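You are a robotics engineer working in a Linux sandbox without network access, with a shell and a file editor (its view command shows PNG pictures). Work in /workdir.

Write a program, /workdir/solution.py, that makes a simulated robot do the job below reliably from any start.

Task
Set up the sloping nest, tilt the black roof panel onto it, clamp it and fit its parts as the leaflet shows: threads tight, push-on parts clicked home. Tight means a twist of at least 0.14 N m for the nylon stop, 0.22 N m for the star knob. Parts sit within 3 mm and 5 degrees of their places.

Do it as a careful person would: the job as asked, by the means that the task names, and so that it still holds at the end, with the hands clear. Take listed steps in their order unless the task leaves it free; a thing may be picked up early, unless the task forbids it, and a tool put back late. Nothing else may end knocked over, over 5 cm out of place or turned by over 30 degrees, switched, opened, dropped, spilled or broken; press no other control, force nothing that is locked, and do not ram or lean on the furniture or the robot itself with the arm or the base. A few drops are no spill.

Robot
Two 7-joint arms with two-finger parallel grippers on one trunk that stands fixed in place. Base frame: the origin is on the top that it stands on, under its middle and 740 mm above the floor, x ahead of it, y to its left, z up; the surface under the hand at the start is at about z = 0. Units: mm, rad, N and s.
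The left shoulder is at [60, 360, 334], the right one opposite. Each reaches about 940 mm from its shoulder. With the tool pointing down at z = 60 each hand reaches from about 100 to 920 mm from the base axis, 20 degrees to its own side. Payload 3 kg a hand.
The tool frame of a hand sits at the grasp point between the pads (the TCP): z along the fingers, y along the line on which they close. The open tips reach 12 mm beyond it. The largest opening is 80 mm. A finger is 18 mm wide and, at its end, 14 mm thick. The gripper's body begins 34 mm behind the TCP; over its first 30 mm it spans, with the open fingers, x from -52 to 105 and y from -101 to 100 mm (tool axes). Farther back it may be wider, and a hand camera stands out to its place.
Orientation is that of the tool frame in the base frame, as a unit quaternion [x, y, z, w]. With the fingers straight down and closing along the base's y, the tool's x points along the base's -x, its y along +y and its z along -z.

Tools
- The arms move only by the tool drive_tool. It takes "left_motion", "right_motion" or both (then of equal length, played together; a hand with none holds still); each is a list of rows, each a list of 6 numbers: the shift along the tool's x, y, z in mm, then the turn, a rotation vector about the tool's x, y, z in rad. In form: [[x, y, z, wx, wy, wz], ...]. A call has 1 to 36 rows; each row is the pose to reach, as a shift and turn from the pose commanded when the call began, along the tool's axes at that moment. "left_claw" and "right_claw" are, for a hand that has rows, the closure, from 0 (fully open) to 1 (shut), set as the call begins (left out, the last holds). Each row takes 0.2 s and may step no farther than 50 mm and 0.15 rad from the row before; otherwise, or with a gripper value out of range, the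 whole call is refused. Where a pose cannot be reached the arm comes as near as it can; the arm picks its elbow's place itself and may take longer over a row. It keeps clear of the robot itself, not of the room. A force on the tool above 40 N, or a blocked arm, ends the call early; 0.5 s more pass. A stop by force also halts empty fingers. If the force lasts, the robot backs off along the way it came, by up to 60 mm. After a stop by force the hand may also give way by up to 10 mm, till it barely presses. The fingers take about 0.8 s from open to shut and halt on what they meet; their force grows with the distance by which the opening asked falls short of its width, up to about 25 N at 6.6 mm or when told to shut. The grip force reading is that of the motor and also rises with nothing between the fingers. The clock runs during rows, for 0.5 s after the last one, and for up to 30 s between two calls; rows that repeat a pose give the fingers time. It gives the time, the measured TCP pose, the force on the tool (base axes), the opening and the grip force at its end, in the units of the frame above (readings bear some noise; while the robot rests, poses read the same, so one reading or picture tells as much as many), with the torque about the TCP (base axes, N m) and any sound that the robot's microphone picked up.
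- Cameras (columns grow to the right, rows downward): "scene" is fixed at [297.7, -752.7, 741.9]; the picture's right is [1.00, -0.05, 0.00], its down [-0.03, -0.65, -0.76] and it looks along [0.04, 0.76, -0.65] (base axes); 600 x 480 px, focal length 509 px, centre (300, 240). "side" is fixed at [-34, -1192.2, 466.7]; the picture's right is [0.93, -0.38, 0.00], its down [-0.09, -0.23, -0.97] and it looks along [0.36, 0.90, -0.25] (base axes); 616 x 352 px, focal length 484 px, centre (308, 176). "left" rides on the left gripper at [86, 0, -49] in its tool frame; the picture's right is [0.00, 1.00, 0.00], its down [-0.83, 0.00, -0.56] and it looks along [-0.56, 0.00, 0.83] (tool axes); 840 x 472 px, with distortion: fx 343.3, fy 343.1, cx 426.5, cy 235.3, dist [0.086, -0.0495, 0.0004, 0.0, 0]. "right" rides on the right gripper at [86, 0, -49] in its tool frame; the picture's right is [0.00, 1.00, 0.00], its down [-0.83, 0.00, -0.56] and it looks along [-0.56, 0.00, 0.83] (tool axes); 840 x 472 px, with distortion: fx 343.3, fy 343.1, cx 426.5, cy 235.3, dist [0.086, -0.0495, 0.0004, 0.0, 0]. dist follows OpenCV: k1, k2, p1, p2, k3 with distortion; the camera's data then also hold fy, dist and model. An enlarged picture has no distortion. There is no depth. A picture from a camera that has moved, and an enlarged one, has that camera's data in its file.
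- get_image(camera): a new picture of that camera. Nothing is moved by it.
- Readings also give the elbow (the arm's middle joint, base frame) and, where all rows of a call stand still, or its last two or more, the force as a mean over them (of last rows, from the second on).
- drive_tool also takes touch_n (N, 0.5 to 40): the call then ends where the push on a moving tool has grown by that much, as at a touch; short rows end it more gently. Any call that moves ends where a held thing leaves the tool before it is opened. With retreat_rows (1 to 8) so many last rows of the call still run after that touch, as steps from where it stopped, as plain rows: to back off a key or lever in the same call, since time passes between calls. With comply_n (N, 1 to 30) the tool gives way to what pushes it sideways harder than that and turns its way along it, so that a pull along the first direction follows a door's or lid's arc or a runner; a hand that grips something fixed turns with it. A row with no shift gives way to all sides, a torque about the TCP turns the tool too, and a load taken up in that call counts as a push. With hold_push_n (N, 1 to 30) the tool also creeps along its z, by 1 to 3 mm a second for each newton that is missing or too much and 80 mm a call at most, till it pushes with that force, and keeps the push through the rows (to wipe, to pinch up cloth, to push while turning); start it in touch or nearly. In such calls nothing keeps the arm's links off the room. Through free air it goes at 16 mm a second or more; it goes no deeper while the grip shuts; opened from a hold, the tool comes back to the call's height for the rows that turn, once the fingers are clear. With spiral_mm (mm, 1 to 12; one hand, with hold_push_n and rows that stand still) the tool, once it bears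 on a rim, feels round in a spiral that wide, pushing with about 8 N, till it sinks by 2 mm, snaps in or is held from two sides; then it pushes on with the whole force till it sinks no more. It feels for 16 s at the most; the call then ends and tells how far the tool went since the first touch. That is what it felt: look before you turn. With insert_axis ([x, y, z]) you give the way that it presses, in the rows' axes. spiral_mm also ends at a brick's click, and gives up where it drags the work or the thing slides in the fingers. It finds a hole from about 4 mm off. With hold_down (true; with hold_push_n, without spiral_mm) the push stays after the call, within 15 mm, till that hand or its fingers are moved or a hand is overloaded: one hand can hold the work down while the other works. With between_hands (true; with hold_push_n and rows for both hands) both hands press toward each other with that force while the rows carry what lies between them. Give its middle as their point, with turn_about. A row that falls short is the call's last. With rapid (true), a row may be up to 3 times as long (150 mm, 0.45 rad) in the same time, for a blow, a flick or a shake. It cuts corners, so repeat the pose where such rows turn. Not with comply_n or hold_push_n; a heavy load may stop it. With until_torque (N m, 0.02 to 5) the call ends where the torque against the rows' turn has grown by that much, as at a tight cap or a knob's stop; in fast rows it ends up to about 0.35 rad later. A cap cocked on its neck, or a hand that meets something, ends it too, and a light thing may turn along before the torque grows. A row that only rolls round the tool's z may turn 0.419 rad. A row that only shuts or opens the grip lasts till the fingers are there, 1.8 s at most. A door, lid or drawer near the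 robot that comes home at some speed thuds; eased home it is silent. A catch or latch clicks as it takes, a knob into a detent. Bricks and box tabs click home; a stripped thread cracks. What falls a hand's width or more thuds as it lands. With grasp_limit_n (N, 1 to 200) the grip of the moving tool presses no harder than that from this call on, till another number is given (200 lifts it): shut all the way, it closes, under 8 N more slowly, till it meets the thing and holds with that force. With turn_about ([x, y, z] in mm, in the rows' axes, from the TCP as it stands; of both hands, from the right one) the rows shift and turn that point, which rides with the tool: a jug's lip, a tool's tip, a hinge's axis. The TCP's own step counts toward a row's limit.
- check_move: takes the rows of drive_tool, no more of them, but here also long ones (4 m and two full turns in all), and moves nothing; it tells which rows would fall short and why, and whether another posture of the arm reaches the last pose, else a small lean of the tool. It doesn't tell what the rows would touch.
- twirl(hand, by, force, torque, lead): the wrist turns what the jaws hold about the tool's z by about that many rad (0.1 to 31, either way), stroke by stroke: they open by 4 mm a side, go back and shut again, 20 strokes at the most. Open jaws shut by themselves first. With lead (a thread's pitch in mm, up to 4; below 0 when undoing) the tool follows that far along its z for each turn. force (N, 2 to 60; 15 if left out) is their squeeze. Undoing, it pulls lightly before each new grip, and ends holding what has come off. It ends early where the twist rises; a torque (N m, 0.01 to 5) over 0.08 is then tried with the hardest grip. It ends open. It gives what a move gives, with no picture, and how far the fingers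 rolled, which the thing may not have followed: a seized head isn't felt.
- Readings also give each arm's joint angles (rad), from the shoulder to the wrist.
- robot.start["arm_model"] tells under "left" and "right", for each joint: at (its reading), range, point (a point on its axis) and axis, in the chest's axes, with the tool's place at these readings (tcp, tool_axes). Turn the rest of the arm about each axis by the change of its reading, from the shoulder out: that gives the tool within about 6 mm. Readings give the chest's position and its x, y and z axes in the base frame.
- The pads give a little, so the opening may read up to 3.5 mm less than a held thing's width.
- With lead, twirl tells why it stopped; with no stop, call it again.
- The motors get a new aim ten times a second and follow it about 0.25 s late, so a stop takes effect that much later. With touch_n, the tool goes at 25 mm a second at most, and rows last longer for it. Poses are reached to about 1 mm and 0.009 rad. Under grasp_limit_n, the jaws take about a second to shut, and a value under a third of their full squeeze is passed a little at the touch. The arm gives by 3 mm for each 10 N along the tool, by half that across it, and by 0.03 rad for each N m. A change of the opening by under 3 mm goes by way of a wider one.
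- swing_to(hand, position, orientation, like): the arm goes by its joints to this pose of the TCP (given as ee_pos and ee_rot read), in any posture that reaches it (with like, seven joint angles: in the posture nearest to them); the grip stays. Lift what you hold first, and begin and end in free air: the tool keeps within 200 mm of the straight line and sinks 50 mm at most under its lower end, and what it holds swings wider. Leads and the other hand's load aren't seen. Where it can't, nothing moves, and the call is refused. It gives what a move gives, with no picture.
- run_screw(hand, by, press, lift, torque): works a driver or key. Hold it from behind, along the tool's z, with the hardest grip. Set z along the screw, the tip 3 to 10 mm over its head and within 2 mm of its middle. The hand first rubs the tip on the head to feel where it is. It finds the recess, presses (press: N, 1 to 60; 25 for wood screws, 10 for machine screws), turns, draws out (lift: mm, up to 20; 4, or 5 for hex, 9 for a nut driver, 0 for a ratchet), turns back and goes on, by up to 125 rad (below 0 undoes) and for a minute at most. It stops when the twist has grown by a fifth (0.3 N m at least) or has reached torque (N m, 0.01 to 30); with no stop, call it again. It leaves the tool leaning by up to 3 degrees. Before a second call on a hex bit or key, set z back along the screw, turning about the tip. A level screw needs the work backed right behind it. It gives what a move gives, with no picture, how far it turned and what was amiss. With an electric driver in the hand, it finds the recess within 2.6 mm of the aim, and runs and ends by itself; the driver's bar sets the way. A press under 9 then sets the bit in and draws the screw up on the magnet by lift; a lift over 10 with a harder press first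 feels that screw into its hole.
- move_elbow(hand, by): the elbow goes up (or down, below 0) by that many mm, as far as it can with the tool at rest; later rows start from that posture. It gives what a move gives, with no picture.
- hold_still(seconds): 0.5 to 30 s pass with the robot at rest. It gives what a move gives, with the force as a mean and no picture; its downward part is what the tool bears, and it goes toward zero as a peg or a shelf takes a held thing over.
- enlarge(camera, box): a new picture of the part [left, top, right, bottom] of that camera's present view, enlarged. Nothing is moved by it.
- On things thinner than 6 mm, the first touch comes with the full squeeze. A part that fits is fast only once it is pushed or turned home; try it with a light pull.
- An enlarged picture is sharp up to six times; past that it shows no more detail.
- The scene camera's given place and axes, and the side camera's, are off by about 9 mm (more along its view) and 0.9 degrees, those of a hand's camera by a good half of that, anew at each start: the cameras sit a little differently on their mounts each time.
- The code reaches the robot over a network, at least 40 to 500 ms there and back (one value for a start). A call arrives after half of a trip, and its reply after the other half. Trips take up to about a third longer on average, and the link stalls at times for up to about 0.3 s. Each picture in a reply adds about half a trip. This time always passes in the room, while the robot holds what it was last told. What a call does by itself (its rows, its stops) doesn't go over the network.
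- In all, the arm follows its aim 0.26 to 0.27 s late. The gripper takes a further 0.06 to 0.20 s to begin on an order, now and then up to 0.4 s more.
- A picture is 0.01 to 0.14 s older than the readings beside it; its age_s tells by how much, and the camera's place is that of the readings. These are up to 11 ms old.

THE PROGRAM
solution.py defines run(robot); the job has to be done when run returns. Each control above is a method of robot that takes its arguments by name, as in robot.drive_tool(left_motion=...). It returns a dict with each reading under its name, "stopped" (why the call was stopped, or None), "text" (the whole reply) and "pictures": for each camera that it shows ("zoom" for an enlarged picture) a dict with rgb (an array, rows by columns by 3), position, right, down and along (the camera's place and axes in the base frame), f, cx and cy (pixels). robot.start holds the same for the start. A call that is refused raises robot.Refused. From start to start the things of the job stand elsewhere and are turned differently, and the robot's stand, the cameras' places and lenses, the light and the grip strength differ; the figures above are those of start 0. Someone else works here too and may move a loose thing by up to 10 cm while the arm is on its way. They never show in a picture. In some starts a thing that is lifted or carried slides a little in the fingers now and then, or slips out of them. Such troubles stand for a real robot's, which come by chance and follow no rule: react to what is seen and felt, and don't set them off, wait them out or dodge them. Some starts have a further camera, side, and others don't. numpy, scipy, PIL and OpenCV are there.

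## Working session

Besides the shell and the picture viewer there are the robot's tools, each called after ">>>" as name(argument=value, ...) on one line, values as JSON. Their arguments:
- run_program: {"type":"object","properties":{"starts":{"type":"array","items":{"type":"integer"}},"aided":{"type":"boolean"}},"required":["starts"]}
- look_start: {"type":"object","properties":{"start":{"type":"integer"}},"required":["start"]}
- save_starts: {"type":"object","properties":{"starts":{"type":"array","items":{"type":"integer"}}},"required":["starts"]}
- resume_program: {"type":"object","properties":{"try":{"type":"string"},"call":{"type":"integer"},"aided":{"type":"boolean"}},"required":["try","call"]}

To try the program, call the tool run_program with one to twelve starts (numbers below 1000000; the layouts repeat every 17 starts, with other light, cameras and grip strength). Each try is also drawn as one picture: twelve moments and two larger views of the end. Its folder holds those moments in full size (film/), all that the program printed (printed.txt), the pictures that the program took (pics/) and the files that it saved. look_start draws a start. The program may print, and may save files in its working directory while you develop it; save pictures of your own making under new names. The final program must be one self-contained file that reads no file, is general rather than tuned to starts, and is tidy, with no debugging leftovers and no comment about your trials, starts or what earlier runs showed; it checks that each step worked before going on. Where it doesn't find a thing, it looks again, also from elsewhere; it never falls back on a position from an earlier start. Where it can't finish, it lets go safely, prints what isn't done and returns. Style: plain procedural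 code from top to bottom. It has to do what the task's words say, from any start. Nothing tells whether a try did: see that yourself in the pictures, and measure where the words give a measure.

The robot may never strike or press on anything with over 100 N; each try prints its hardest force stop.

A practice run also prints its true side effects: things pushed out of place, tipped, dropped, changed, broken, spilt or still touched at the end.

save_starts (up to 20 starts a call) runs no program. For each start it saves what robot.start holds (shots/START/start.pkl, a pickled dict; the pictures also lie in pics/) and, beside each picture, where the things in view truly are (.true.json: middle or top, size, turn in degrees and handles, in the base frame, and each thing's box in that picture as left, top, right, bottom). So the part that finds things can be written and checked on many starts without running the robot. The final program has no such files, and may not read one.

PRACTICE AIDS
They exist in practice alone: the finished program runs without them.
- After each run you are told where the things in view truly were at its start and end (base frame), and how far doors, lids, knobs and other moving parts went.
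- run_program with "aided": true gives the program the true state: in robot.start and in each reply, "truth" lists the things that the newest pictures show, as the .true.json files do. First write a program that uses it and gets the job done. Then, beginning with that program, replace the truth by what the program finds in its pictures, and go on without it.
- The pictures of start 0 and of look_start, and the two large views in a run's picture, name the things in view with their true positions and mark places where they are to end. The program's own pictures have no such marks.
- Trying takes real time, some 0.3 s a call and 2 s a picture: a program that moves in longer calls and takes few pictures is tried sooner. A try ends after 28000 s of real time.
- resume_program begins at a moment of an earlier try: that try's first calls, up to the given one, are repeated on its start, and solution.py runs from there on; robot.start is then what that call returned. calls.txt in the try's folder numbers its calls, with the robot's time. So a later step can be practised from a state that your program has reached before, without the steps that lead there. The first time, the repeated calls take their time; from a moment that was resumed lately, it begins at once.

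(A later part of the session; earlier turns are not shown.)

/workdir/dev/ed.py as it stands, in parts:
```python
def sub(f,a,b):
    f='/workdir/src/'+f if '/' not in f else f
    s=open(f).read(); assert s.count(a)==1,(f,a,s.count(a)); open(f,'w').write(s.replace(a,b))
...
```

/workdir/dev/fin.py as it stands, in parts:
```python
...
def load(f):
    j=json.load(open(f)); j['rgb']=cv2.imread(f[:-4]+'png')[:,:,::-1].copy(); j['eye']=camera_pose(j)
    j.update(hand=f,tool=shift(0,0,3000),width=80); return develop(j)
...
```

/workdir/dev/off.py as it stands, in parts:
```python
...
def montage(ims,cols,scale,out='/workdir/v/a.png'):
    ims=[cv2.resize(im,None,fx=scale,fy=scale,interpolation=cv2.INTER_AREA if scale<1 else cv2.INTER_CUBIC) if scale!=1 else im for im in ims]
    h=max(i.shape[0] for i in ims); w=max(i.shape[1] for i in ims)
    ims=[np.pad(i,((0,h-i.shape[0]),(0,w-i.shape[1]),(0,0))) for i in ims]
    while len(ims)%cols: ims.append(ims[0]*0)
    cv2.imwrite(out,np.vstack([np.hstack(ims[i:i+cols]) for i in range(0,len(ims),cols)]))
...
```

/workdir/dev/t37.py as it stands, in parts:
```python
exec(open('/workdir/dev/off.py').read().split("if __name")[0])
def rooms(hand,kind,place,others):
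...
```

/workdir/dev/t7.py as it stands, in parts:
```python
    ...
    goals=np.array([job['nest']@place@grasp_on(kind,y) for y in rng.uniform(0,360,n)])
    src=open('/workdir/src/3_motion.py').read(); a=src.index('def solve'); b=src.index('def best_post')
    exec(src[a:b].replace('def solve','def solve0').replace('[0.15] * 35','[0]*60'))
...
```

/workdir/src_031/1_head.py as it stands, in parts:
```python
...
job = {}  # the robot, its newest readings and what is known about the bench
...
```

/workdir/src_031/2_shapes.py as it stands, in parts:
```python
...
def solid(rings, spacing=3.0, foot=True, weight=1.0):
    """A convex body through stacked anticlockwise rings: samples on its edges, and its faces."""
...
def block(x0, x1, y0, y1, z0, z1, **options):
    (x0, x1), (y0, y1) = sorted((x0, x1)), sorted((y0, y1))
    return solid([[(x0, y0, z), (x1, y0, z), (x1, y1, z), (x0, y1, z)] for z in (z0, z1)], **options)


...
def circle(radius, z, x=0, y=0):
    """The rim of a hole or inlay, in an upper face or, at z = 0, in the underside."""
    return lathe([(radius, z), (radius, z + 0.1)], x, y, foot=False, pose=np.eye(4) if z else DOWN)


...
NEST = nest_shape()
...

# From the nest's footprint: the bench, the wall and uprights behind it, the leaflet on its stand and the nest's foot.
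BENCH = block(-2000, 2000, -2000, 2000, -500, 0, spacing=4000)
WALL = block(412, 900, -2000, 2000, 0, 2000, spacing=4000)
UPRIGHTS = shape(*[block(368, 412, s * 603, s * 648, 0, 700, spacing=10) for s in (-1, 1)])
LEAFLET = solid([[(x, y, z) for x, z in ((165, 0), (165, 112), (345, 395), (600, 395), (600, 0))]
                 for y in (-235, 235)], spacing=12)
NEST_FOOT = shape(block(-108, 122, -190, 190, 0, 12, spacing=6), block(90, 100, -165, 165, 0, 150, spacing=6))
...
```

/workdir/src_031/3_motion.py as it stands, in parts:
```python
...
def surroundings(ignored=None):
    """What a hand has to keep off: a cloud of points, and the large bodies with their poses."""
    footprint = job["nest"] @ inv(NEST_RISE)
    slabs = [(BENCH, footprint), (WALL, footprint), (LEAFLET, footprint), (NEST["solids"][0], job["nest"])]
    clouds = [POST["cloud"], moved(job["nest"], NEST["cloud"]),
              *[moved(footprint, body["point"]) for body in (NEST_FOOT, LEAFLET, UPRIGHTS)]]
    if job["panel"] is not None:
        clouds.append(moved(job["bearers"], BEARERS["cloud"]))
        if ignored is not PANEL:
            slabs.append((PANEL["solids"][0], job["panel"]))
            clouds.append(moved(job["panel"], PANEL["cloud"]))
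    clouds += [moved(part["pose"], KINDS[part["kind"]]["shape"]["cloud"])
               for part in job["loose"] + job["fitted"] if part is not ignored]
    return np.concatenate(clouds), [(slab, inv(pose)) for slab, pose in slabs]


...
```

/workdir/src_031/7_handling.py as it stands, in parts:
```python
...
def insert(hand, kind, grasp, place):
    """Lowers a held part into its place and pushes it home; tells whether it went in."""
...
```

```bash
cd /workdir && cat src/5_parts.py src/debug.py src/t_all.py src/t_x.py dev/ed.py dev/off.py
```

```text
# ---------------------------------------------------------------- finding the parts

def middle_of(part):
    return moved(part["pose"], KINDS[part["kind"]]["shape"]["middle"])


def surfaces():
    """What parts may lie on, the uppermost first: each surface's pose, and half its length and width."""
    panel = [] if job["panel"] is None else [(job["panel"] @ shift(0, 0, 4), (105, 160))]
    return panel + [(job["nest"], (130, 204)), (shift(*job["nest"][:2, 3], 0), (440, 720))]


def ground(point):
    """The pose of the surface under a point."""
    for surface, extent in surfaces():
        *along, height = (point - surface[:3, 3]) @ surface[:3, :3]
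        if height > 0 and (np.abs(along) < extent).all():
            break
    return surface


def large_screens():
    """The large bodies that may hide any place: solids, their pose and a margin."""
    screens = [(NEST["solids"][:1], job["nest"], -0.5), (TRUNK, np.eye(4), 0),
               ([LEAFLET, *NEST_FOOT["solids"]], job["nest"] @ inv(NEST_RISE), 0)]
    if job["panel"] is not None:
        screens += [(PANEL["solids"][:1], job["panel"], -0.5), (BEARERS["solids"], job["bearers"], 2)]
    return screens


def screens_at(point, ignored=None):
    """The known things that may hide something at a point."""
    screens = [(NEST["solids"], job["nest"], -0.5)]
    if job["panel"] is not None:
        screens.append((PANEL["solids"], job["panel"], -0.5))
    screens += [(KINDS[part["kind"]]["shape"]["solids"], part["pose"], 0.5)
                for part in job["loose"] + job["fitted"] if part is not ignored]
    near = [([body for body in solids if norm(moved(pose, body["point"]) - point, axis=1).min() < 70], pose, grow)
            for solids, pose, grow in screens]
    return large_screens() + [screen for screen in near if screen[0]]


def in_sight(picture, points, screens):
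    seen = in_frame(picture, project(picture, points))
    for screen in [(picture["fingers"], picture["tool"], 1.0), *screens]:
        seen[seen] = ~behind(points[seen], picture["eye"][:3, 3], *screen)
    return seen


def tinted(picture, colour):
    """Which pixels have a colour."""
    if "chroma" not in picture:
        level = np.log((cv2.GaussianBlur(picture["rgb"].astype(np.float32), (0, 0), 1.5) + 8)
                       / (job["grey"][picture["hand"]] + 8))
        picture["chroma"] = level[..., 0] - level[..., 1] + 1j * (level[..., 2] - level[..., 1])
        picture["lightness"] = picture["rgb"][..., 1] / (cv2.medianBlur(picture["rgb"][..., 1].copy(), 151) + 1.0)
    if colour not in picture:
        hue, spread, least, most, lightness = colour
        off_hue = np.abs((np.angle(picture["chroma"], deg=True) - hue + 180) % 360 - 180)
        saturation = np.abs(picture["chroma"])
        picture[colour] = np.float32((off_hue <= spread) & (saturation >= least) & (saturation <= most)
                                     & (picture["lightness"] >= lightness))
    return picture[colour]


def share_tinted(pictures, colour, points, screens):
    """The share of some points that show in a colour, of those that are in sight."""
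    tints = np.concatenate([sample(picture, tinted(picture, colour), points[in_sight(picture, points, screens)])
                            for picture in pictures])
    return tints.sum() / max(len(tints), 0.2 * len(points))


def fit_part(kind, guesses, pictures, freedom, axes, screens, tint=0.2):
    """A part's best pose near some guesses, and its match (0 to 1); tint is the share that must show its colour."""
    form = KINDS[kind]["shape"]
    pose, support = best_fit(form, guesses, pictures, freedom, axes=axes, screens=screens)
    if support == 0:
        return pose, 0.0
    inner = moved(pose, form["inner"])
    return pose, support * min(1.0, share_tinted(pictures, KINDS[kind]["colour"], inner, screens) / tint)


def resting(kind, tip):
    """The pose of a part that is tipped in some way and touches a surface, with its middle over the origin."""
    form = KINDS[kind]["shape"]
    return shift(*-moved(tip, form["middle"])[:2], -moved(tip, form["point"])[:, 2].min()) @ tip


def attitudes(kind):
    """The ways a part can rest, upright first, each in all its headings."""
    alike, tips = KINDS[kind]["alike"], [np.eye(4), turn("x", 180), turn("y", 90), *KINDS[kind].get("propped", ())]
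    if len(alike) <= 2:
        tips += [turn("y", -90), turn("x", 90), turn("x", -90)]
    return [[turn("z", heading) @ resting(kind, tip)
             for heading in range(0, 360 // len(alike) if abs(tip[2, 2]) > 0.99 else 360, 5 if kind == "motor" else 10)]
            for tip in tips]


def promising(kind, middles, picture, on_bench):
    """At which points a picture has a part's colour, edges all round and, if so expected, the bench near by."""
    size = KINDS[kind]["shape"]["size"]
    maps, scale = edge_maps(picture), picture["f"] / (picture["eye"][2, 3] - middles[:, 2].mean())
    hopeful = ((np.maximum(maps[:4], maps[4:]).min(0) < min(size, 20) * scale)
               & (cv2.blur(tinted(picture, KINDS[kind]["colour"]), (15, 15)) > 0.35))
    if on_bench:
        hopeful &= cv2.blur(tinted(picture, BENCH_COLOUR), (int(3 * size * scale),) * 2) > 0.2
    return sample(picture, hopeful, middles) & in_frame(picture, project(picture, middles))


def sightings(kind, poses, surface, extent, pictures):
    """Where on a surface the pictures show a part in one of some poses, with how well each matches."""
    form, (x, y, z), on_bench = KINDS[kind]["shape"], surface[:3, :3].T, surface[2, 3] == 0
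    rise = z * moved(poses[0], form["middle"])[2]
    middles = surface[:3, 3] + grid(x, extent[0], y, extent[1], 3) + rise
    hopes = np.array([promising(kind, middles, picture, on_bench) for picture in pictures])
    middles, hopes = middles[hopes.any(0)], hopes[:, hopes.any(0)]
    steepness = np.array([unit(picture["eye"][:3, 3] - middles)[:, 2] * in_sight(picture, middles, large_screens())
                          * in_frame(picture, project(picture, middles), 15) for picture in pictures])
    chosen = np.flatnonzero(hopes[steepness.argmax(0), np.arange(len(middles))] & steepness.any(0))
    tiles = np.floor(middles[chosen] / 48) @ (1000, 1, 0)
    found = []
    for tile in np.unique(tiles):
        i = chosen[tiles == tile]
        centre = i[len(i) // 2]
        views = [pictures[k] for k in np.argsort(-steepness[:, centre])[:3] if steepness[k, centre] > 0]
        guesses = likely_poses(form, frame(surface[:3, :3], middles[centre] - rise) @ poses,
                               middles[i] - middles[centre], views[0], 2.5, 4, large_screens()[:1], least=0.45)
        if guesses:
            screens = screens_at(middles[centre])
            guesses = likely_poses(form, guesses, grid(x, 4, y, 4, 0.8), views[0], 1, 3, screens)
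            pose, match = fit_part(kind, guesses, views, (5, 5, 0.02, 0.02, 0.02, 10), surface, screens, 0.4)
            if match > 0.35:
                around = circle(form["size"] + 10, 0)["corners"] + moved(pose, form["middle"])
                trust = min(1.0, share_tinted(views, BENCH_COLOUR, around, screens) / 0.65) if on_bench else 0.8
                shown = max(in_sight(view, moved(pose, form["cloud"]), screens).mean() for view in views)
                found.append(dict(kind=kind, pose=pose, match=match * shown * trust))
    return found


def missing():
    """The kinds of the parts whose whereabouts are not known, once for each part."""
    kinds = [kind for kind, _ in NEST_STEPS + CLAMP_STEPS + PANEL_STEPS]
    for part in job["loose"] + job["fitted"]:
        kinds.remove(part["kind"])
    return kinds


def overlap(part, known):
    """Whether a part would lie in a known one; if their colours differ, it may have nudged that one a little."""
    spec, known_spec = KINDS[part["kind"]], KINDS[known["kind"]]
    points = moved(inv(known["pose"]) @ part["pose"], spec["shape"]["inner"])
    depth = 0 if spec["colour"] == known_spec["colour"] else 5
    return any(outside(body, points).min() < -depth for body in known_spec["shape"]["solids"])


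def discover(pictures, strays):
    """Adds to the loose parts those missing ones that the pictures show, the large ones first.

    Without strays it takes only those that plainly stand upright on the bench.
    """
    for kind in sorted(set(missing()), key=lambda kind: (-np.ptp(KINDS[kind]["shape"]["cloud"][:, 0]), kind)):
        cases = product(attitudes(kind), surfaces()) if strays else [(attitudes(kind)[0], surfaces()[-1])]
        found = [part for poses, surface in cases for part in sightings(kind, poses, *surface, pictures)
                 if part["match"] > (0.38 if strays else 0.52)]
        for part in sorted(found, key=lambda part: -part["match"] - 0.08 * (part["pose"][2, 2] > 0.99)):
            if kind in missing() and not any(overlap(part, known) for known in job["loose"] + job["fitted"]):
                job["loose"].append(part)


def survey():
    """Looks for the missing parts: where one was lost, then over the bench from high up, from nearer and wider."""
    nest = job["nest"][:3, 3] * (1, 1, 0)
    usual = nest + [(-190, 130, 0), (-190, -130, 0), (-190, -390, 0), (-20, -400, 0), (130, -350, 0)]
    wider = nest + [(-230, 300, 0), (-60, 420, 0), (130, 380, 0), (-300, 0, 0), (-60, -580, 0), (250, -480, 0)]
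    edges = nest + [(300, 450, 0), (60, 580, 0), (-200, 560, 0), (310, -350, 0), (100, -600, 0)]
    nearby = [] if job["lost_at"] is None else [job["lost_at"] * (1, 1, 0)]
    job["lost_at"], pictures = None, []
    for places, views in ((nearby, [(380, (-70, 60)), (240, (0, 0))]), (usual, [(400, (0, 0))]),
                          (usual, [(300, (-30, -60))]), (wider, [(400, (0, 0))]), (edges, [(380, (-60, 0))])):
        if missing() and len(places):
            pictures += filter(None, [look_down(place, *view) for place, view in product(places, views)])
            if pictures and len(missing()) > 4:
                discover(pictures, strays=False)
            if pictures:
                discover(pictures, strays=True)


def fit_panel(guesses, pictures, freedom):
    screens = [(NEST["solids"], job["nest"], -0.5)]
    screens += [(KINDS[part["kind"]]["shape"]["solids"], part["pose"], 0.5) for part in job["fitted"]]
    return best_fit(PANEL, guesses, pictures, freedom, spans=(10, 6, 4, 3, 2), screens=screens)


def panel_scores(rows, picture, blur):
    """How dark a picture is on the panel in some poses (shift, tilt, heading), and how near its edges are in pixels."""
    axes = Rotation.from_rotvec(rows[:, 3:] * (1, 1, 0)) * Rotation.from_rotvec(rows[:, 3:] * (0, 0, 1))
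    pixels, onward, skin = (project(picture, points @ axes.inv().as_matrix() + rows[:, None, :3]) for points in (
        PANEL_LINES["point"], PANEL_LINES["point"] + PANEL_LINES["way"], PANEL_SKIN))
    (u, v), (skin_u, skin_v) = (np.moveaxis(np.round(spots * in_frame(picture, spots)[..., None]).astype(int), -1, 0)
                                for spots in (pixels, skin))
    dx, dy = np.moveaxis(onward - pixels, -1, 0)
    misses = edge_maps(picture)[np.round(np.arctan2(-dx, dy) * 8 / np.pi).astype(int) % 8, v, u]
    dark = (picture["rgb"][skin_v, skin_u, 1] < 0.65 * job["grey"][picture["hand"]][1]) & (skin_u > 0)
    return dark.mean(1) * ((u > 0) / (1 + (np.minimum(misses, 99) / blur) ** 2)).mean(1)


def fit_fallen_panel(place, picture):
    """Fits a panel that lies near a place at any slant; it scatters poses, then again round the best ones."""
    middle, spread = np.r_[place[:2, 3], 100, 0, 0, 0], np.array([170, 170, 100, 0.8, 0.8, np.pi])
    rows = middle + spread * job["dice"].uniform(-1, 1, (40, 4000, 6))
    for share in np.geomspace(0.12, 0.005, 24):
        best = np.array([some[panel_scores(some, picture, 2 + 100 * share).argmax()] for some in rows])
        rows = job["dice"].normal(best[:, None], np.outer(np.linspace(0, share, 300), spread * (1, 1, 3, 4, 4, 0.4)))
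        rows = np.clip(rows, middle - spread, middle + spread)
    guesses = [from_row(row * (1, 1, 1, 1, 1, 0)) @ from_row(row * (0, 0, 0, 0, 0, 1))
               for row in best[np.argsort(-panel_scores(best, picture, 2))[:4]]]
    for step in (5, 2.5, 1, 0):
        pose, support = fit_panel(guesses, [picture], (10, 10, 10, 5, 5, 5))
        guesses = [pose @ turn("xyz", angles) for angles in product((0, -step, step), (0, -step, step), (0, 180))]
    facing = unit(moved(inv(pose), picture["eye"][:3, 3]))[2] > 0.6  # seen edge on, it matches any dark strip
    return pose, support * facing * in_sight(picture, moved(pose, PANEL["cloud"]), []).mean()


def find_panel():
    """Locates the panel, on its bearers left of the nest, on the nest or fallen between them."""
    bearers = shift(*job["nest"][:2, 3], BEARER_HEIGHT)
    for place in (bearers @ shift(-35, 355, 0), job["nest"] @ PANEL_PLACE, bearers @ shift(-120, 200, 0),
                  bearers @ shift(0, 450, 0), bearers @ shift(-120, 400, 0), bearers @ shift(90, 330, 0)):
        picture = look_down(place[:3, 3], 400)
        if picture:
            poses = [place @ turn("z", heading) for heading in range(0, 360, 5)]
            guesses = likely_poses(PANEL, poses, grid(place[:3, 0], 150, place[:3, 1], 150, 5), picture, 4, 4)
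            pose, support = fit_panel(guesses, [picture], (10, 10, 5, 2, 2, 5))
            if support < 0.68:
                pose, support = fit_fallen_panel(place, picture)
            if support >= 0.68:
                job["panel"], job["bearers"] = pose, job.get("bearers", pose)
                return
    raise RuntimeError("the roof panel was not found")



# ---- development logging
import pickle, sys, time
np.set_printoptions(precision=2, suppress=True, linewidth=200)
_log = open('log.txt', 'w'); _n = [0, 0]
def log(*a): print(*a, file=_log, flush=True)
def _stack():
    f = sys._getframe(2); names = []
    while f and f.f_code.co_name != 'run':
        if not f.f_code.co_name.startswith(('<', '_')): names.append(f.f_code.co_name)
        f = f.f_back
    return '/'.join(names[:4][::-1])
_command, _photograph, _can_reach = command, photograph, can_reach
def can_reach(hand, goal):
    _n[1] += 1; t = ask('check_move', **rows_through(hand, line_to(hand, goal, 15)))['text']
    if 'fall short' in t: log(_n[1], _stack(), 'CANNOT', [l for l in t.split('\n') if 'short' in l], _show(goal), joints(hand))
    return 'fall short' not in t
def command(name, **a):
    hand = a.get('hand') or ('left' if 'left_motion' in a else 'right')
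    _n[1] += 1
    try: r = _command(name, **a)
    except Exception as e:
        log(_n[1], _stack(), name, 'REFUSED', e, np.array(a.get('position', 0)), np.array(a.get('like', 0))); _n[1] -= 1; raise
    ex = [l[:110] for l in r['text'].split('\n') if not l.startswith(('time_s', 'left_', 'right_', 'chest', 'left j', 'right j', 'stops so', 'head pan'))]
    T = tool(hand)
    log(_n[1], r['time_s'], _stack(), hand[0], {k: (round(v, 2) if isinstance(v, float) else v) for k, v in a.items() if not isinstance(v, (list, str))} or '', T[:3, 3], 'F', (T[:3, :3].T @ r[hand + '_contact_force']).round(1), 'M', T[:3, :3].T @ r[hand + '_wrist_torque'], 'w', r[hand + '_width'], r[hand + '_grip_force'], ex or '')
    return r
def photograph(hand, *a):
    p = _photograph(hand, *a); _n[0] += 1; _n[1] += 1
    d = {k: v for k, v in p.items() if k not in ('tone', 'fingers', 'rgb')}
    d['png'] = cv2.imencode('.png', p['rgb'])[1]; d['stack'] = _stack(); d['call'] = _n[1]
    d['job'] = {k: v for k, v in job.items() if k not in ('robot', 'readings')}
    d['job']['readings'] = {k: v for k, v in job['readings'].items() if k != 'pictures'}
    pickle.dump(d, open('p%03d.pkl' % _n[0], 'wb')); log(_n[1], 'PIC', _n[0], _stack())
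    return p
_ask = ask
def ask(name, **a):
    r = _ask(name, **a)
    if name in ('enlarge', 'check_move') and 'heard' in r['text']: log('   HEARD in', name, r['text'][-100:])
    return r
def _show(v):
    if isinstance(v, np.ndarray) and v.shape == (4, 4):
        return '<%s %s>' % (v[:3, 3].round(1), Rotation.from_matrix(v[:3, :3]).as_euler('xyz', degrees=True).round(1))
    if isinstance(v, dict): return '{%s %s}' % (v.get('kind', ''), _show(v['pose'])) if 'pose' in v else '{%s %s cost %.1f grasp %s q%s}' % (_show(v['part']), v['hand'], 0, _show(v['grasp']), v['posture']) if 'part' in v else '{..}'
    if isinstance(v, (list, tuple)): return '(' + ', '.join(_show(x) for x in v[:6]) + ')'
    return str(round(v, 2) if isinstance(v, float) else v)
def _trace(name):
    f = globals()[name]
    def _g(*a, **k):
        t = time.process_time(); r = f(*a, **k); log('  =', name, _show(r), '%.1fs' % (time.process_time() - t)); return r
    globals()[name] = _g
import warnings; warnings.filterwarnings('ignore', message='Gimbal')
for _name in TRACE: _trace(_name)
_in_hand, _pick, _fasten, _height_seen = in_hand, pick, fasten, height_seen
def in_hand(hand, kind, grasp):
    seen = _in_hand(hand, kind, grasp); log('   in hand', _show(grasp @ inv(seen))); return seen
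def _pick2(plan):
    r = _pick(plan)
    if not r: print('pick failed', plan['part']['kind'])
    return r
def _fasten2(hand, kind, grasp, place):
    r = _fasten(hand, kind, grasp, place)
    if not r: print('not fastened', kind)
    return r
def height_seen(part, pictures):
    r = _height_seen(part, pictures); log('   seen', part['kind'], r, '>', job['heard']); return r
pick, fasten = _pick2, _fasten2
TRACE=['fit_panel','plan_direct','plan_any','plan_strokes','confirm','discover']
TRACE=['plan_any','plan_direct','confirm','discover']
def run(robot):
    restore(robot)
    kind,place=NEST_STEPS[len(job['fitted'])]
    try: fit(kind, job['nest']@place); print('done', job['heard'])
    except RuntimeError as e: print(e)
def sub(f,a,b):
    f='/workdir/src/'+f if '/' not in f else f
    s=open(f).read(); assert s.count(a)==1,(f,a,s.count(a)); open(f,'w').write(s.replace(a,b))
def subdef(f,name,new):
    import re
    f='/workdir/src/'+f; s=open(f).read()
    m=re.search(r'^def %s\(.*?(?=\n\n\n|\n*\Z)'%name,s,re.S|re.M); assert m,name
    open(f,'w').write(s[:m.start()]+new.strip('\n')+s[m.end():])
"""offline helpers: exec the src files, load saved pictures"""
import glob,pickle,os,sys,re,json
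import numpy as np, cv2
np.set_printoptions(precision=2,suppress=True,linewidth=200)
import warnings; warnings.filterwarnings('ignore', message='Gimbal')
for _f in sorted(glob.glob('/workdir/src/[0-9]_*.py')):
    exec(compile(open(_f).read(),_f,'exec'))
def rundir(s):
    return s if os.path.isdir(s) else sorted(glob.glob('/workdir/runs/*'+s))[-1]
def pic(run,n,state=False):
    d=pickle.load(open('%s/p%03d.pkl'%(rundir(run),n),'rb'))
    d['rgb']=cv2.imdecode(d.pop('png'),1); d['n']=n
    if state: job.clear(); job.update(d['job'])
    if state and job['nest'] is not None: job.setdefault('bearers',shift(*job['nest'][:2,3]+(-35,355),35)@turn('z',90))
    return develop(d)
def npics(run): return len(glob.glob(rundir(run)+'/p???.pkl'))
def show(v):
    return '<%s %s>' % (v[:3, 3].round(1), Rotation.from_matrix(v[:3, :3]).as_euler('xyz', degrees=True).round(1))
def draw(p,items=(),text='',up=1):
    im=p['rgb'][:,:,::-1].copy()
    if up!=1: im=cv2.resize(im,None,fx=up,fy=up,interpolation=cv2.INTER_CUBIC)
    for it in items:
        form,pose=it[:2]
        i,px,_=visible_edges(p,form,pose)
        for u,v in (px+0.5)*up-0.5: im[int(round(v)),int(round(u))]=(255,0,255) if len(it)<4 else it[3]
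        if len(it)>2 and len(px): cv2.putText(im,it[2],tuple(int(x*up) for x in px.max(0)),0,0.4,(0,255,255),1)
    cv2.putText(im,str(p.get('n',''))+' '+text,(5,15),0,0.5,(0,255,255),1)
    return im
def montage(ims,cols,scale,out='/workdir/v/a.png'):
    ims=[cv2.resize(im,None,fx=scale,fy=scale,interpolation=cv2.INTER_AREA if scale<1 else cv2.INTER_CUBIC) if scale!=1 else im for im in ims]
    h=max(i.shape[0] for i in ims); w=max(i.shape[1] for i in ims)
    ims=[np.pad(i,((0,h-i.shape[0]),(0,w-i.shape[1]),(0,0))) for i in ims]
    while len(ims)%cols: ims.append(ims[0]*0)
    cv2.imwrite(out,np.vstack([np.hstack(ims[i:i+cols]) for i in range(0,len(ims),cols)]))
def parse(t):
    v=[float(x) for x in re.findall(r'-?\d+\.?\d*',re.search(r'<.*?>',t).group(0))]
    return frame(Rotation.from_euler('xyz',v[3:6],degrees=True).as_matrix(),v[:3])
def truth(start):
    out={}
    for f in glob.glob('/workdir/shots/%d/pics/*.true.json'%(start%17)):
        for t in json.load(open(f))['things']: out[(t['name'],tuple(t['centre']))]=t
    return list(out.values())
if __name__=='__main__':
    run,cols,scale=sys.argv[1],int(sys.argv[2]),float(sys.argv[3])
    montage([draw(p,text=p['stack'][-50:]) for p in (pic(run,int(n)) for n in sys.argv[4:])],cols,scale)
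```

```bash
cd /workdir && cat dev/lg.sh dev/cnt.sh; grep -n -i "block\|passed its limit" runs/031_start364/log.txt | cut -c1-330 | head -20; echo; grep -n -i "block\|passed its limit" runs/031_start371/log.txt | cut -c1-330 | head
```

```text
#!/bin/bash
# lg.sh run from to
awk -v a=$2 -v b=$3 '$1 ~ /^[0-9]+$/ {n=$1} n>=a && n<=b' /workdir/runs/$1/log.txt | sed -E "s/ +/ /g; s/\[ /[/g; s/ \]/]/g; s/the force on the tool changed by as much as was asked.*/TOUCH/; s/build\///; s/fit\///" | cut -c1-${4:-190}
for d in /workdir/runs/$1*; do echo "${d##*/} snaps $(grep -E '^[0-9]' $d/log.txt | grep -o 'heard: [^]]*' | grep -o snap | wc -l) pops $(grep -E '^[0-9]' $d/log.txt | grep -o 'heard: [^]]*' | grep -o pop | wc -l) thuds $(grep -c thud $d/log.txt) torque $(grep -c 'rose to the torque' $d/log.txt)"; done
123:114 224.0 set_down/travel/swing/swing_once r  [ 552.3 -236.1  391.3] F [ 0.2 -0.2  0.5] M [-0.02 -0.01  0.02] w 27.0 25.8 ['the right wrist leant on something, up to 65 N', 'hardest press of base, trunk or arm so far: 54 N', 'stopped (right hand): the arm was blocked (hand on something outside); the commanded pose is now the
125:116 227.8 set_down/travel/swing/swing_once r  [ 565.2 -234.7  413.2] F [ 0.2 -0.2  0.1] M [ 0.03  0.01 -0.02] w 27.0 26.0 ['the right wrist leant on something, up to 16 N', 'hardest press of base, trunk or arm so far: 54 N', 'stopped (right hand): the force on the tool passed its limit at 40 N (the readings are from after th
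127:118 231.7 set_down/travel/swing/swing_once r  [ 576.1 -223.5  428.1] F [ 0.6 -0.4  1.1] M [-0.02  0.01  0.01] w 27.0 26.0 ['the right wrist leant on something, up to 84 N', 'hardest press of base, trunk or arm so far: 54 N', 'stopped (right hand): the arm was blocked; the commanded pose is now the measured one']
128:119 233.3 fit/set_down/travel/drive r {'touch_n': 10} [ 579.  -225.9  442.2] F [ 0.7  0.7 -0.3] M [-0.01 -0.02 -0.03] w 27.0 25.6 ['the right wrist leant on something, up to 38 N', 'hardest press of base, trunk or arm so far: 54 N', 'stopped in row 3 (right hand): the arm was blocked (hand on something outside); the commande
129:120 235.0 set_down/travel/swing/swing_once r  [ 563.4 -219.   422.9] F [-0.2  0.2  0. ] M [-0.01 -0.    0.02] w 27.0 25.7 ['the right wrist leant on something, up to 25 N', 'hardest press of base, trunk or arm so far: 54 N', 'stopped (right hand): the arm was blocked (hand on something outside); the commanded pose is now the
130:121 236.2 set_down/travel/swing/swing_once r  [ 566.  -219.2  419. ] F [-0.3 -0.7  0.4] M [-0.03  0.01  0.01] w 27.0 26.3 ['the right wrist leant on something, up to 36 N', 'hardest press of base, trunk or arm so far: 54 N', 'stopped (right hand): the arm was blocked (hand on something outside); the commanded pose is now the
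131:122 237.2 fit/set_down/travel/drive r {'touch_n': 10} [ 567.3 -219.4  420.7] F [ 0.4  0.2 -0.3] M [0.   0.01 0.04] w 27.0 25.9 ['the right wrist leant on something, up to 15 N', 'hardest press of base, trunk or arm so far: 54 N', 'stopped in row 2 (right hand): the arm was blocked; the commanded pose is now the measured one'
135:124 240.6 set_down/travel/swing/swing_once r  [ 566.4 -218.1  418.6] F [ 0.3  0.3 -0.4] M [0.01 0.04 0.  ] w 27.0 25.9 ['the right wrist leant on something, up to 21 N', 'hardest press of base, trunk or arm so far: 54 N', 'stopped (right hand): the arm was blocked (hand on something outside); the commanded pose is now the me
136:125 243.4 fit/set_down/travel/drive r {'touch_n': 10} [ 578.9 -219.6  462.3] F [-1.3  0.6  0.2] M [-0.05  0.02  0.03] w 27.0 25.7 ['the right wrist leant on something, up to 45 N', 'hardest press of base, trunk or arm so far: 54 N', 'stopped in row 6 (right hand): the arm was blocked (hand on something outside); the commande
138:127 246.8 set_down/travel/swing/swing_once r  [ 604.4 -169.5  379.4] F [-0.   0.3 -0.4] M [0.01 0.01 0.01] w 27.0 25.5 ['the right wrist leant on something, up to 168 N', 'hardest press of base, trunk or arm so far: 54 N', 'stopped (right hand): the arm was blocked; the commanded pose is now the measured one']
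139:128 248.3 fit/set_down/travel/drive r {'touch_n': 10} [ 604.9 -169.4  380.6] F [-0.1  0.7  0.3] M [0.   0.   0.02] w 27.0 25.9 ['the right wrist leant on something, up to 27 N', 'hardest press of base, trunk or arm so far: 54 N', 'stopped in row 2 (right hand): the arm was blocked; the commanded pose is now the measured one'
140:129 249.4 set_down/travel/swing/swing_once r  [ 606.3 -168.4  377.4] F [-0.2  0.1 -0.6] M [-0.    0.01  0.01] w 27.0 26.0 ['the right wrist leant on something, up to 33 N', 'hardest press of base, trunk or arm so far: 54 N', 'stopped (right hand): the arm was blocked (hand on something outside); the commanded pose is now the
141:130 250.3 fit/set_down/travel/drive r {'touch_n': 10} [ 606.3 -168.3  378. ] F [-0.  -0.5 -0.3] M [-0.   -0.02 -0.03] w 27.0 25.8 ['the right wrist leant on something, up to 20 N', 'hardest press of base, trunk or arm so far: 54 N', 'stopped in row 1 (right hand): the arm was blocked; the commanded pose is now the measured o
142:131 251.4 set_down/travel/swing/swing_once r  [ 607.5 -167.2  374.6] F [-1.4 -0.6  0.3] M [-0.01  0.    0.  ] w 27.0 26.1 ['the right wrist leant on something, up to 34 N', 'hardest press of base, trunk or arm so far: 54 N', 'stopped (right hand): the arm was blocked (hand on something outside); the commanded pose is now the
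143:132 252.4 fit/set_down/travel/drive r {'touch_n': 10} [ 607.1 -167.3  374.8] F [ 0.1  0.3 -0.6] M [-0.01 -0.01  0.  ] w 27.0 25.8 ['the right wrist leant on something, up to 61 N', 'hardest press of base, trunk or arm so far: 54 N', 'stopped in row 1 (right hand): the arm was blocked (hand on something outside); the commande
147:134 256.4 set_down/travel/swing/swing_once r  [ 598.2 -164.8  378.2] F [0.3 0.2 0.1] M [ 0.02  0.   -0.01] w 27.0 25.6 ['the right wrist leant on something, up to 38 N', 'hardest press of base, trunk or arm so far: 54 N', 'stopped (right hand): the arm was blocked; the commanded pose is now the measured one']
149:136 260.4 set_down/travel/swing/swing_once r  [ 611.1 -168.3  382.7] F [-0.6 -0.7 -0.1] M [0.04 0.   0.03] w 27.0 25.7 ['the right wrist leant on something, up to 63 N', 'hardest press of base, trunk or arm so far: 54 N', 'stopped (right hand): the arm was blocked; the commanded pose is now the measured one']

175:162 370.2 set_down/travel/swing/swing_once l  [734.5 372.  513.7] F [ 2.4 -1.2 -4. ] M [ 0.05  0.12 -0.06] w 26.7 33.3 ['stopped (left hand): the force on the tool passed its limit at 40 N (the readings are from after the stop); th']
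```

```bash
cd /workdir && sed -n 1,279p src/4_vision.py | grep -n "def \|travel" ; sed -n '/^def look_down/,$p' src/4_vision.py
```

```text
3:def camera_pose(picture):
8:def photograph(hand, around=None):
25:def develop(picture):
32:def project(picture, points):
37:def in_frame(picture, pixels, margin=3):
42:def sample(picture, layer, points):
48:def behind(points, eye, solids, pose, grow):
61:def visible_edges(picture, form, pose, screens=()):
76:def edge_offsets(picture, pixels, normals, span):
91:def refine(form, pose, pictures, freedom, axes=None, spans=(6, 4, 3), screens=()):
130:def edge_maps(picture):
144:def likely_poses(form, poses, shifts, picture, blur, count, screens=(), least=0.0):
162:def grid(axis_a, reach_a, axis_b, reach_b, pitch):
168:def best_fit(form, guesses, pictures, freedom, **options):
175:def look(hand, eye, target, headings=(0, 40, -40, 90, -90)):
189:            arrived = clearance(hand, [posture], surroundings())[0] > 25 and travel(hand, posture)
196:def find_nest():
217:def solve_mounts(pictures, search):
229:    def unpack(x):
232:    def disagreement(x):
245:def calibrate():
262:def look_down(target, height=400, aside=(0, 0)):
272:def nest_views():
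def look_down(target, height=400, aside=(0, 0)):
    """A wide picture of a point from about above it, by the nearer hand that can take it."""
    for ahead in (0, 70, -70, 140, -140, 220):
        for hand in sorted(HANDS, key=lambda hand: effort(hand, target)):
            picture = look(hand, np.add(target, (ahead + aside[0], aside[1], height)), target)
            if picture:
                return picture
    return None


def nest_views():
    """Wide pictures of the nest from its left and from its right."""
    pictures = [look_down(job["nest"][:3, 3], 310, (-120, y)) for y in (70, -70)]
    if not any(pictures):
        raise RuntimeError("no hand could get a view of the nest")
    return list(filter(None, pictures))
```

```bash
cd /workdir && sed -n 172,262p src/4_vision.py; cat > dev/e40.py <<'E'
import sys; sys.path.insert(0,'/workdir/dev')
from ed import *
sub('2_shapes.py','''# From the nest's footprint: the bench, the wall and uprights behind it, the leaflet on its stand and the nest's foot.
''','''# From the nest's footprint: the bench, the wall, uprights and sign behind it, the leaflet's stand and the nest's foot.
''')
sub('2_shapes.py','''LEAFLET = solid([[(x, y, z) for x, z in ((165, 0), (165, 112), (345, 395), (600, 395), (600, 0))]''','''SIGN = block(345, 412, -650, 650, 400, 610, spacing=12)
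LEAFLET = solid([[(x, y, z) for x, z in ((165, 0), (165, 112), (357, 418), (600, 418), (600, 0))]''')
sub('3_motion.py','''    slabs = [(BENCH, footprint), (WALL, footprint), (LEAFLET, footprint), (NEST["solids"][0], job["nest"])]
''','''    slabs = [(NEST["solids"][0], job["nest"])] + [(slab, footprint) for slab in (BENCH, WALL, SIGN, LEAFLET)]
''')
sub('3_motion.py','for body in (NEST_FOOT, LEAFLET, UPRIGHTS)]]','for body in (NEST_FOOT, LEAFLET, UPRIGHTS, SIGN)]]')
E
python dev/e40.py
cat > dev/t40.py <<'E'
import sys; sys.path.insert(0,'/workdir/dev')
from off import *
ims=[]
for s,fp in ((0,(430,50)),(7,(380,200))):
    st=pickle.load(open('shots/%d/start.pkl'%s,'rb'))
    for cam in ('scene','side'):
        if cam not in st['pictures']: continue
        p=st['pictures'][cam]; im=cv2.resize(p['rgb'][:,:,::-1].copy(),None,fx=1.5,fy=1.5)
        R=np.array([p['right'],p['down'],p['along']])
        for b,c in ((SIGN,(0,0,255)),(LEAFLET,(0,255,0)),(UPRIGHTS,(255,0,0))):
            q=(b['point']+(*fp,0)-p['position'])@R.T
            uv=q[:,:2]/q[:,2:]*p['f']+(p['cx'],p['cy'])
            for u,v in uv*1.5: cv2.circle(im,(int(u),int(v)),1,c,-1)
        ims.append(im)
montage(ims,2,1)
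E
python dev/t40.py
```

```text
# ---------------------------------------------------------------- finding the nest

def look(hand, eye, target, headings=(0, 40, -40, 90, -90)):
    """Takes a wide picture of a point from a place, with the first heading that the arm can manage."""
    goals = []
    along = unit(np.subtract(target, eye))
    for heading in headings:
        right = turn("z", heading)[:3, 1]
        right = unit(right - along * (right @ along))
        goals.append(frame(np.c_[right, np.cross(along, right), along], eye) @ inv(job["mount"][hand]))
    postures, slack = postures_for(hand, goals)
    for posture in postures[slack > 0.08]:
        if job["nest"] is None:
            arrived = swing(hand, posture)
        else:
            make_room(hand, forward(hand, posture)[0][0])
            arrived = clearance(hand, [posture], surroundings())[0] > 25 and travel(hand, posture)
        if arrived:
            set_fingers(hand, 80)
            return photograph(hand)
    return None


def find_nest():
    """Draws both hands back and up, then searches the bench for the nest from above."""
    for hand in HANDS:
        side = np.sign(job["arm"][hand]["point"][0, 1])
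        drive(hand, shift(400, tool(hand)[1, 3], 420) @ DOWN, 40)
        drive(hand, shift(400, side * 560, 420) @ DOWN, 40)
    for hand, y in (("right", 100), ("left", 200), ("right", -120), ("left", 20)):
        waiting = joints(hand)
        picture = look(hand, (300, y, 540), (420, y, 100))
        if picture is not None:
            poses = [shift(420, y, 0) @ turn("z", heading) @ NEST_RISE for heading in range(-30, 31, 3)]
            guesses = likely_poses(NEST, poses, grid((1, 0, 0), 160, (0, 1, 0), 240, 8), picture, 5, 3)
            pose, support = best_fit(NEST, guesses, [picture], (20, 20, 8, 1, 1, 5), axes=np.eye(4),
                                     spans=(10, 6, 4, 3))
            if support > 0.55:
                job["nest"] = pose
                return
        swing(hand, waiting)
    raise RuntimeError("the nest was not found")


def solve_mounts(pictures, search):
    """Makes all views of the nest agree, looking for it up to search mm from where it is thought to be."""
    sightings = []
    for picture in pictures:
        poses = [shift(0, 0, z) @ job["nest"] for z in np.arange(-search, search + 1, 6)]
        guesses = likely_poses(NEST, poses, grid((1, 0, 0), search, (0, 1, 0), search, 3), picture, 2, 3)
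        pose, support = best_fit(NEST, guesses, [picture], (20, 20, 20, 3, 3, 3), spans=(10, 6, 4, 3, 2))
        if support > 0.6:
            sightings.append((picture, inv(picture["eye"]) @ pose))
    if any(sum(picture["hand"] == hand for picture, _ in sightings) < 3 for hand in HANDS):
        raise RuntimeError("the cameras did not show the nest well enough")

    def unpack(x):
        return {"left": from_row(x[:6]), "right": from_row(x[6:12])}, from_row(x[12:]) @ NEST_RISE

    def disagreement(x):
        errors, nest = unpack(x)
        rows = [to_row(inv(nest) @ picture["given"] @ errors[picture["hand"]] @ seen) for picture, seen in sightings]
        stands_on_bench = x[14:17] * (1, 400, 400)
        return np.r_[(np.array(rows) * (1, 1, 1, 200, 200, 200)).ravel(), stands_on_bench]

    start = np.r_[np.zeros(12), to_row(job["nest"] @ inv(NEST_RISE))]
    solution = least_squares(disagreement, start, x_scale="jac", loss="soft_l1", f_scale=0.4).x
    job["mount_error"], job["nest"] = unpack(solution)
    for picture in pictures:
        picture["eye"] = picture["given"] @ job["mount_error"][picture["hand"]]


def calibrate():
    """Views the nest from many sides, to locate it exactly and learn how each camera sits on its hand."""
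    middle = job["nest"][:3, 3]
    views = [((-110, 0, 280), (0,)), ((-60, -150, 270), (75, 45, 20)),
             ((10, 0, 310), (0, 30, -30)), ((-60, 150, 270), (-75, -45, -20)),
             ((-200, 0, 220), (0, 30, -30)), ((-70, 0, 300), (140, -140, 100, -100))]
    pictures = [look(hand, middle + offset, middle + (10, 0, 0), headings)
                for hand in reversed(HANDS) for offset, headings in views]
    pictures = [picture for picture in pictures if picture]
    for search in (36, 0):
        solve_mounts(pictures, search)
    plate = moved(job["nest"], grid((1, 0, 0), 60, (0, 1, 0), 60, 10))
    for hand in HANDS:
        greys = [sample(picture, picture["rgb"], plate) for picture in pictures if picture["hand"] == hand]
        job["grey"][hand] = np.median(np.concatenate(greys), 0)


def look_down(target, height=400, aside=(0, 0)):
```

View /workdir/v/a.png

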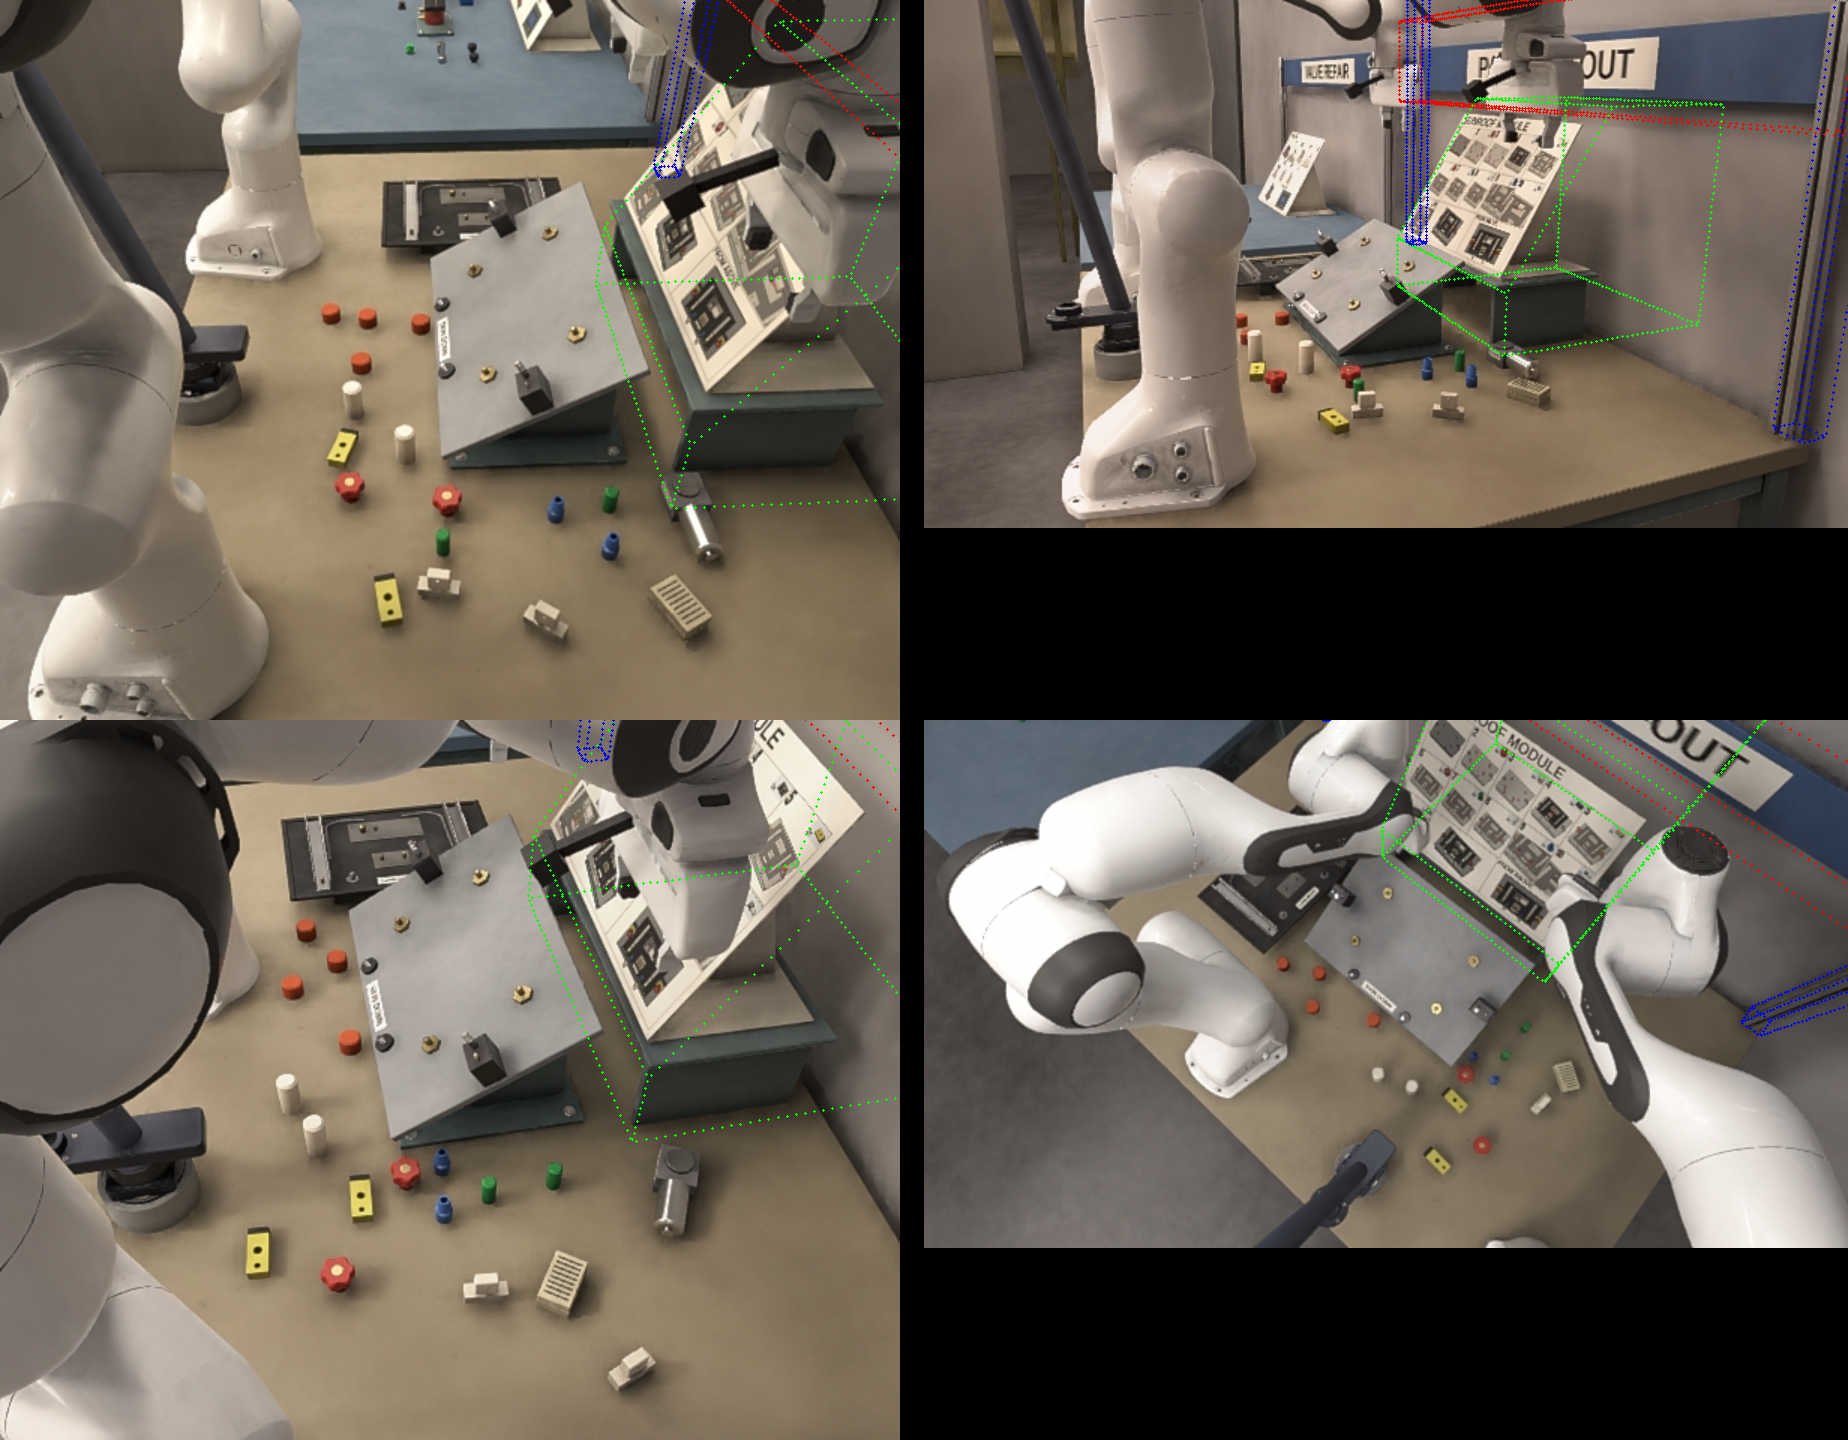

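```bash
cd /workdir && grep -h "swing_once" runs/0[2-3]*/log.txt | grep -o "stopped[^;]*;\|REFUSED.\{0,110\}" | sed -E 's/[0-9.]+/N/g; s/(left|right)/H/g' | sort | uniq -c | sort -rn | head -20; grep -l "swing_once.*\(blocked\|passed its limit\)" runs/0[1-3]*/log.txt; grep -h "swing_once.*\(blocked\|passed its limit\)" runs/02*/log.txt | cut -c1-300
```

```text
     13 stopped (H hand): the held thing H the tool;
      6 stopped (H hand): the arm was blocked (hand on something outside);
      4 stopped (H hand): the force on the tool passed its limit at N N (the readings are from after the stop);
      4 stopped (H hand): the arm was blocked;
      3 REFUSED it found no way there; nothing moved [N   N  N] [ N  N  N  N -N  N -N ]
      2 REFUSED it found no way there; nothing moved [N N N] [ N -N -N  N  N  N  -N]
      2 REFUSED it found no way there; nothing moved [N N N] [ N -N  -N  N   N    N   -N ]
      2 REFUSED it found no way there; nothing moved [N N N] [ N -N  -N   N   N    N   -N ]
      2 REFUSED it found no way there; nothing moved [N N N] [ N  N -N  N -N  N  N]
      2 REFUSED it found no way there; nothing moved [N N N] [ N  N  N  N -N  N -N]
      2 REFUSED it found no way there; nothing moved [N  N N] [ N -N  -N  N   N    N   -N ]
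      2 REFUSED it found no way there; nothing moved [-N   N  N] [ N -N  N  N  N  N    N]
      2 REFUSED it found no way there; nothing moved [ N -N  N] [ N -N  -N   N   N    N   -N ]
      1 REFUSED it found no way there; nothing moved [N N N] [-N   -N  N   N  N  N  N]
      1 REFUSED it found no way there; nothing moved [N N N] [ N -N -N  N -N  N  N]
      1 REFUSED it found no way there; nothing moved [N N N] [ N -N -N  N  N  N  N]
      1 REFUSED it found no way there; nothing moved [N N N] [ N -N  N  N  N -N  N ]
      1 REFUSED it found no way there; nothing moved [N N N] [ N -N   N   N   N  N  N]
      1 REFUSED it found no way there; nothing moved [N N N] [ N  N -N  N -N   N  N]
      1 REFUSED it found no way there; nothing moved [N N N ] [ N -N  -N  N   N    N   -N ]
runs/021_start125/log.txt
runs/026_start316/log.txt
runs/031_start364/log.txt
runs/031_start371/log.txt
220 482.1 carry/travel/swing/swing_once r  [383.2 -73.2 133.6] F [-1.3 -2.  -0.5] M [-0.03  0.    0.01] w 23.0 24.0 ['stopped (right hand): the force on the tool passed its limit at 40 N (the readings are from after the stop); t']
346 821.1 carry/travel/swing/swing_once l  [384.5 -21.5 188.1] F [ 0.7  1.  -5.7] M [-0.12  0.05 -0.05] w 21.7 36.8 ['stopped (left hand): the force on the tool passed its limit at 40 N (the readings are from after the stop); th']
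```

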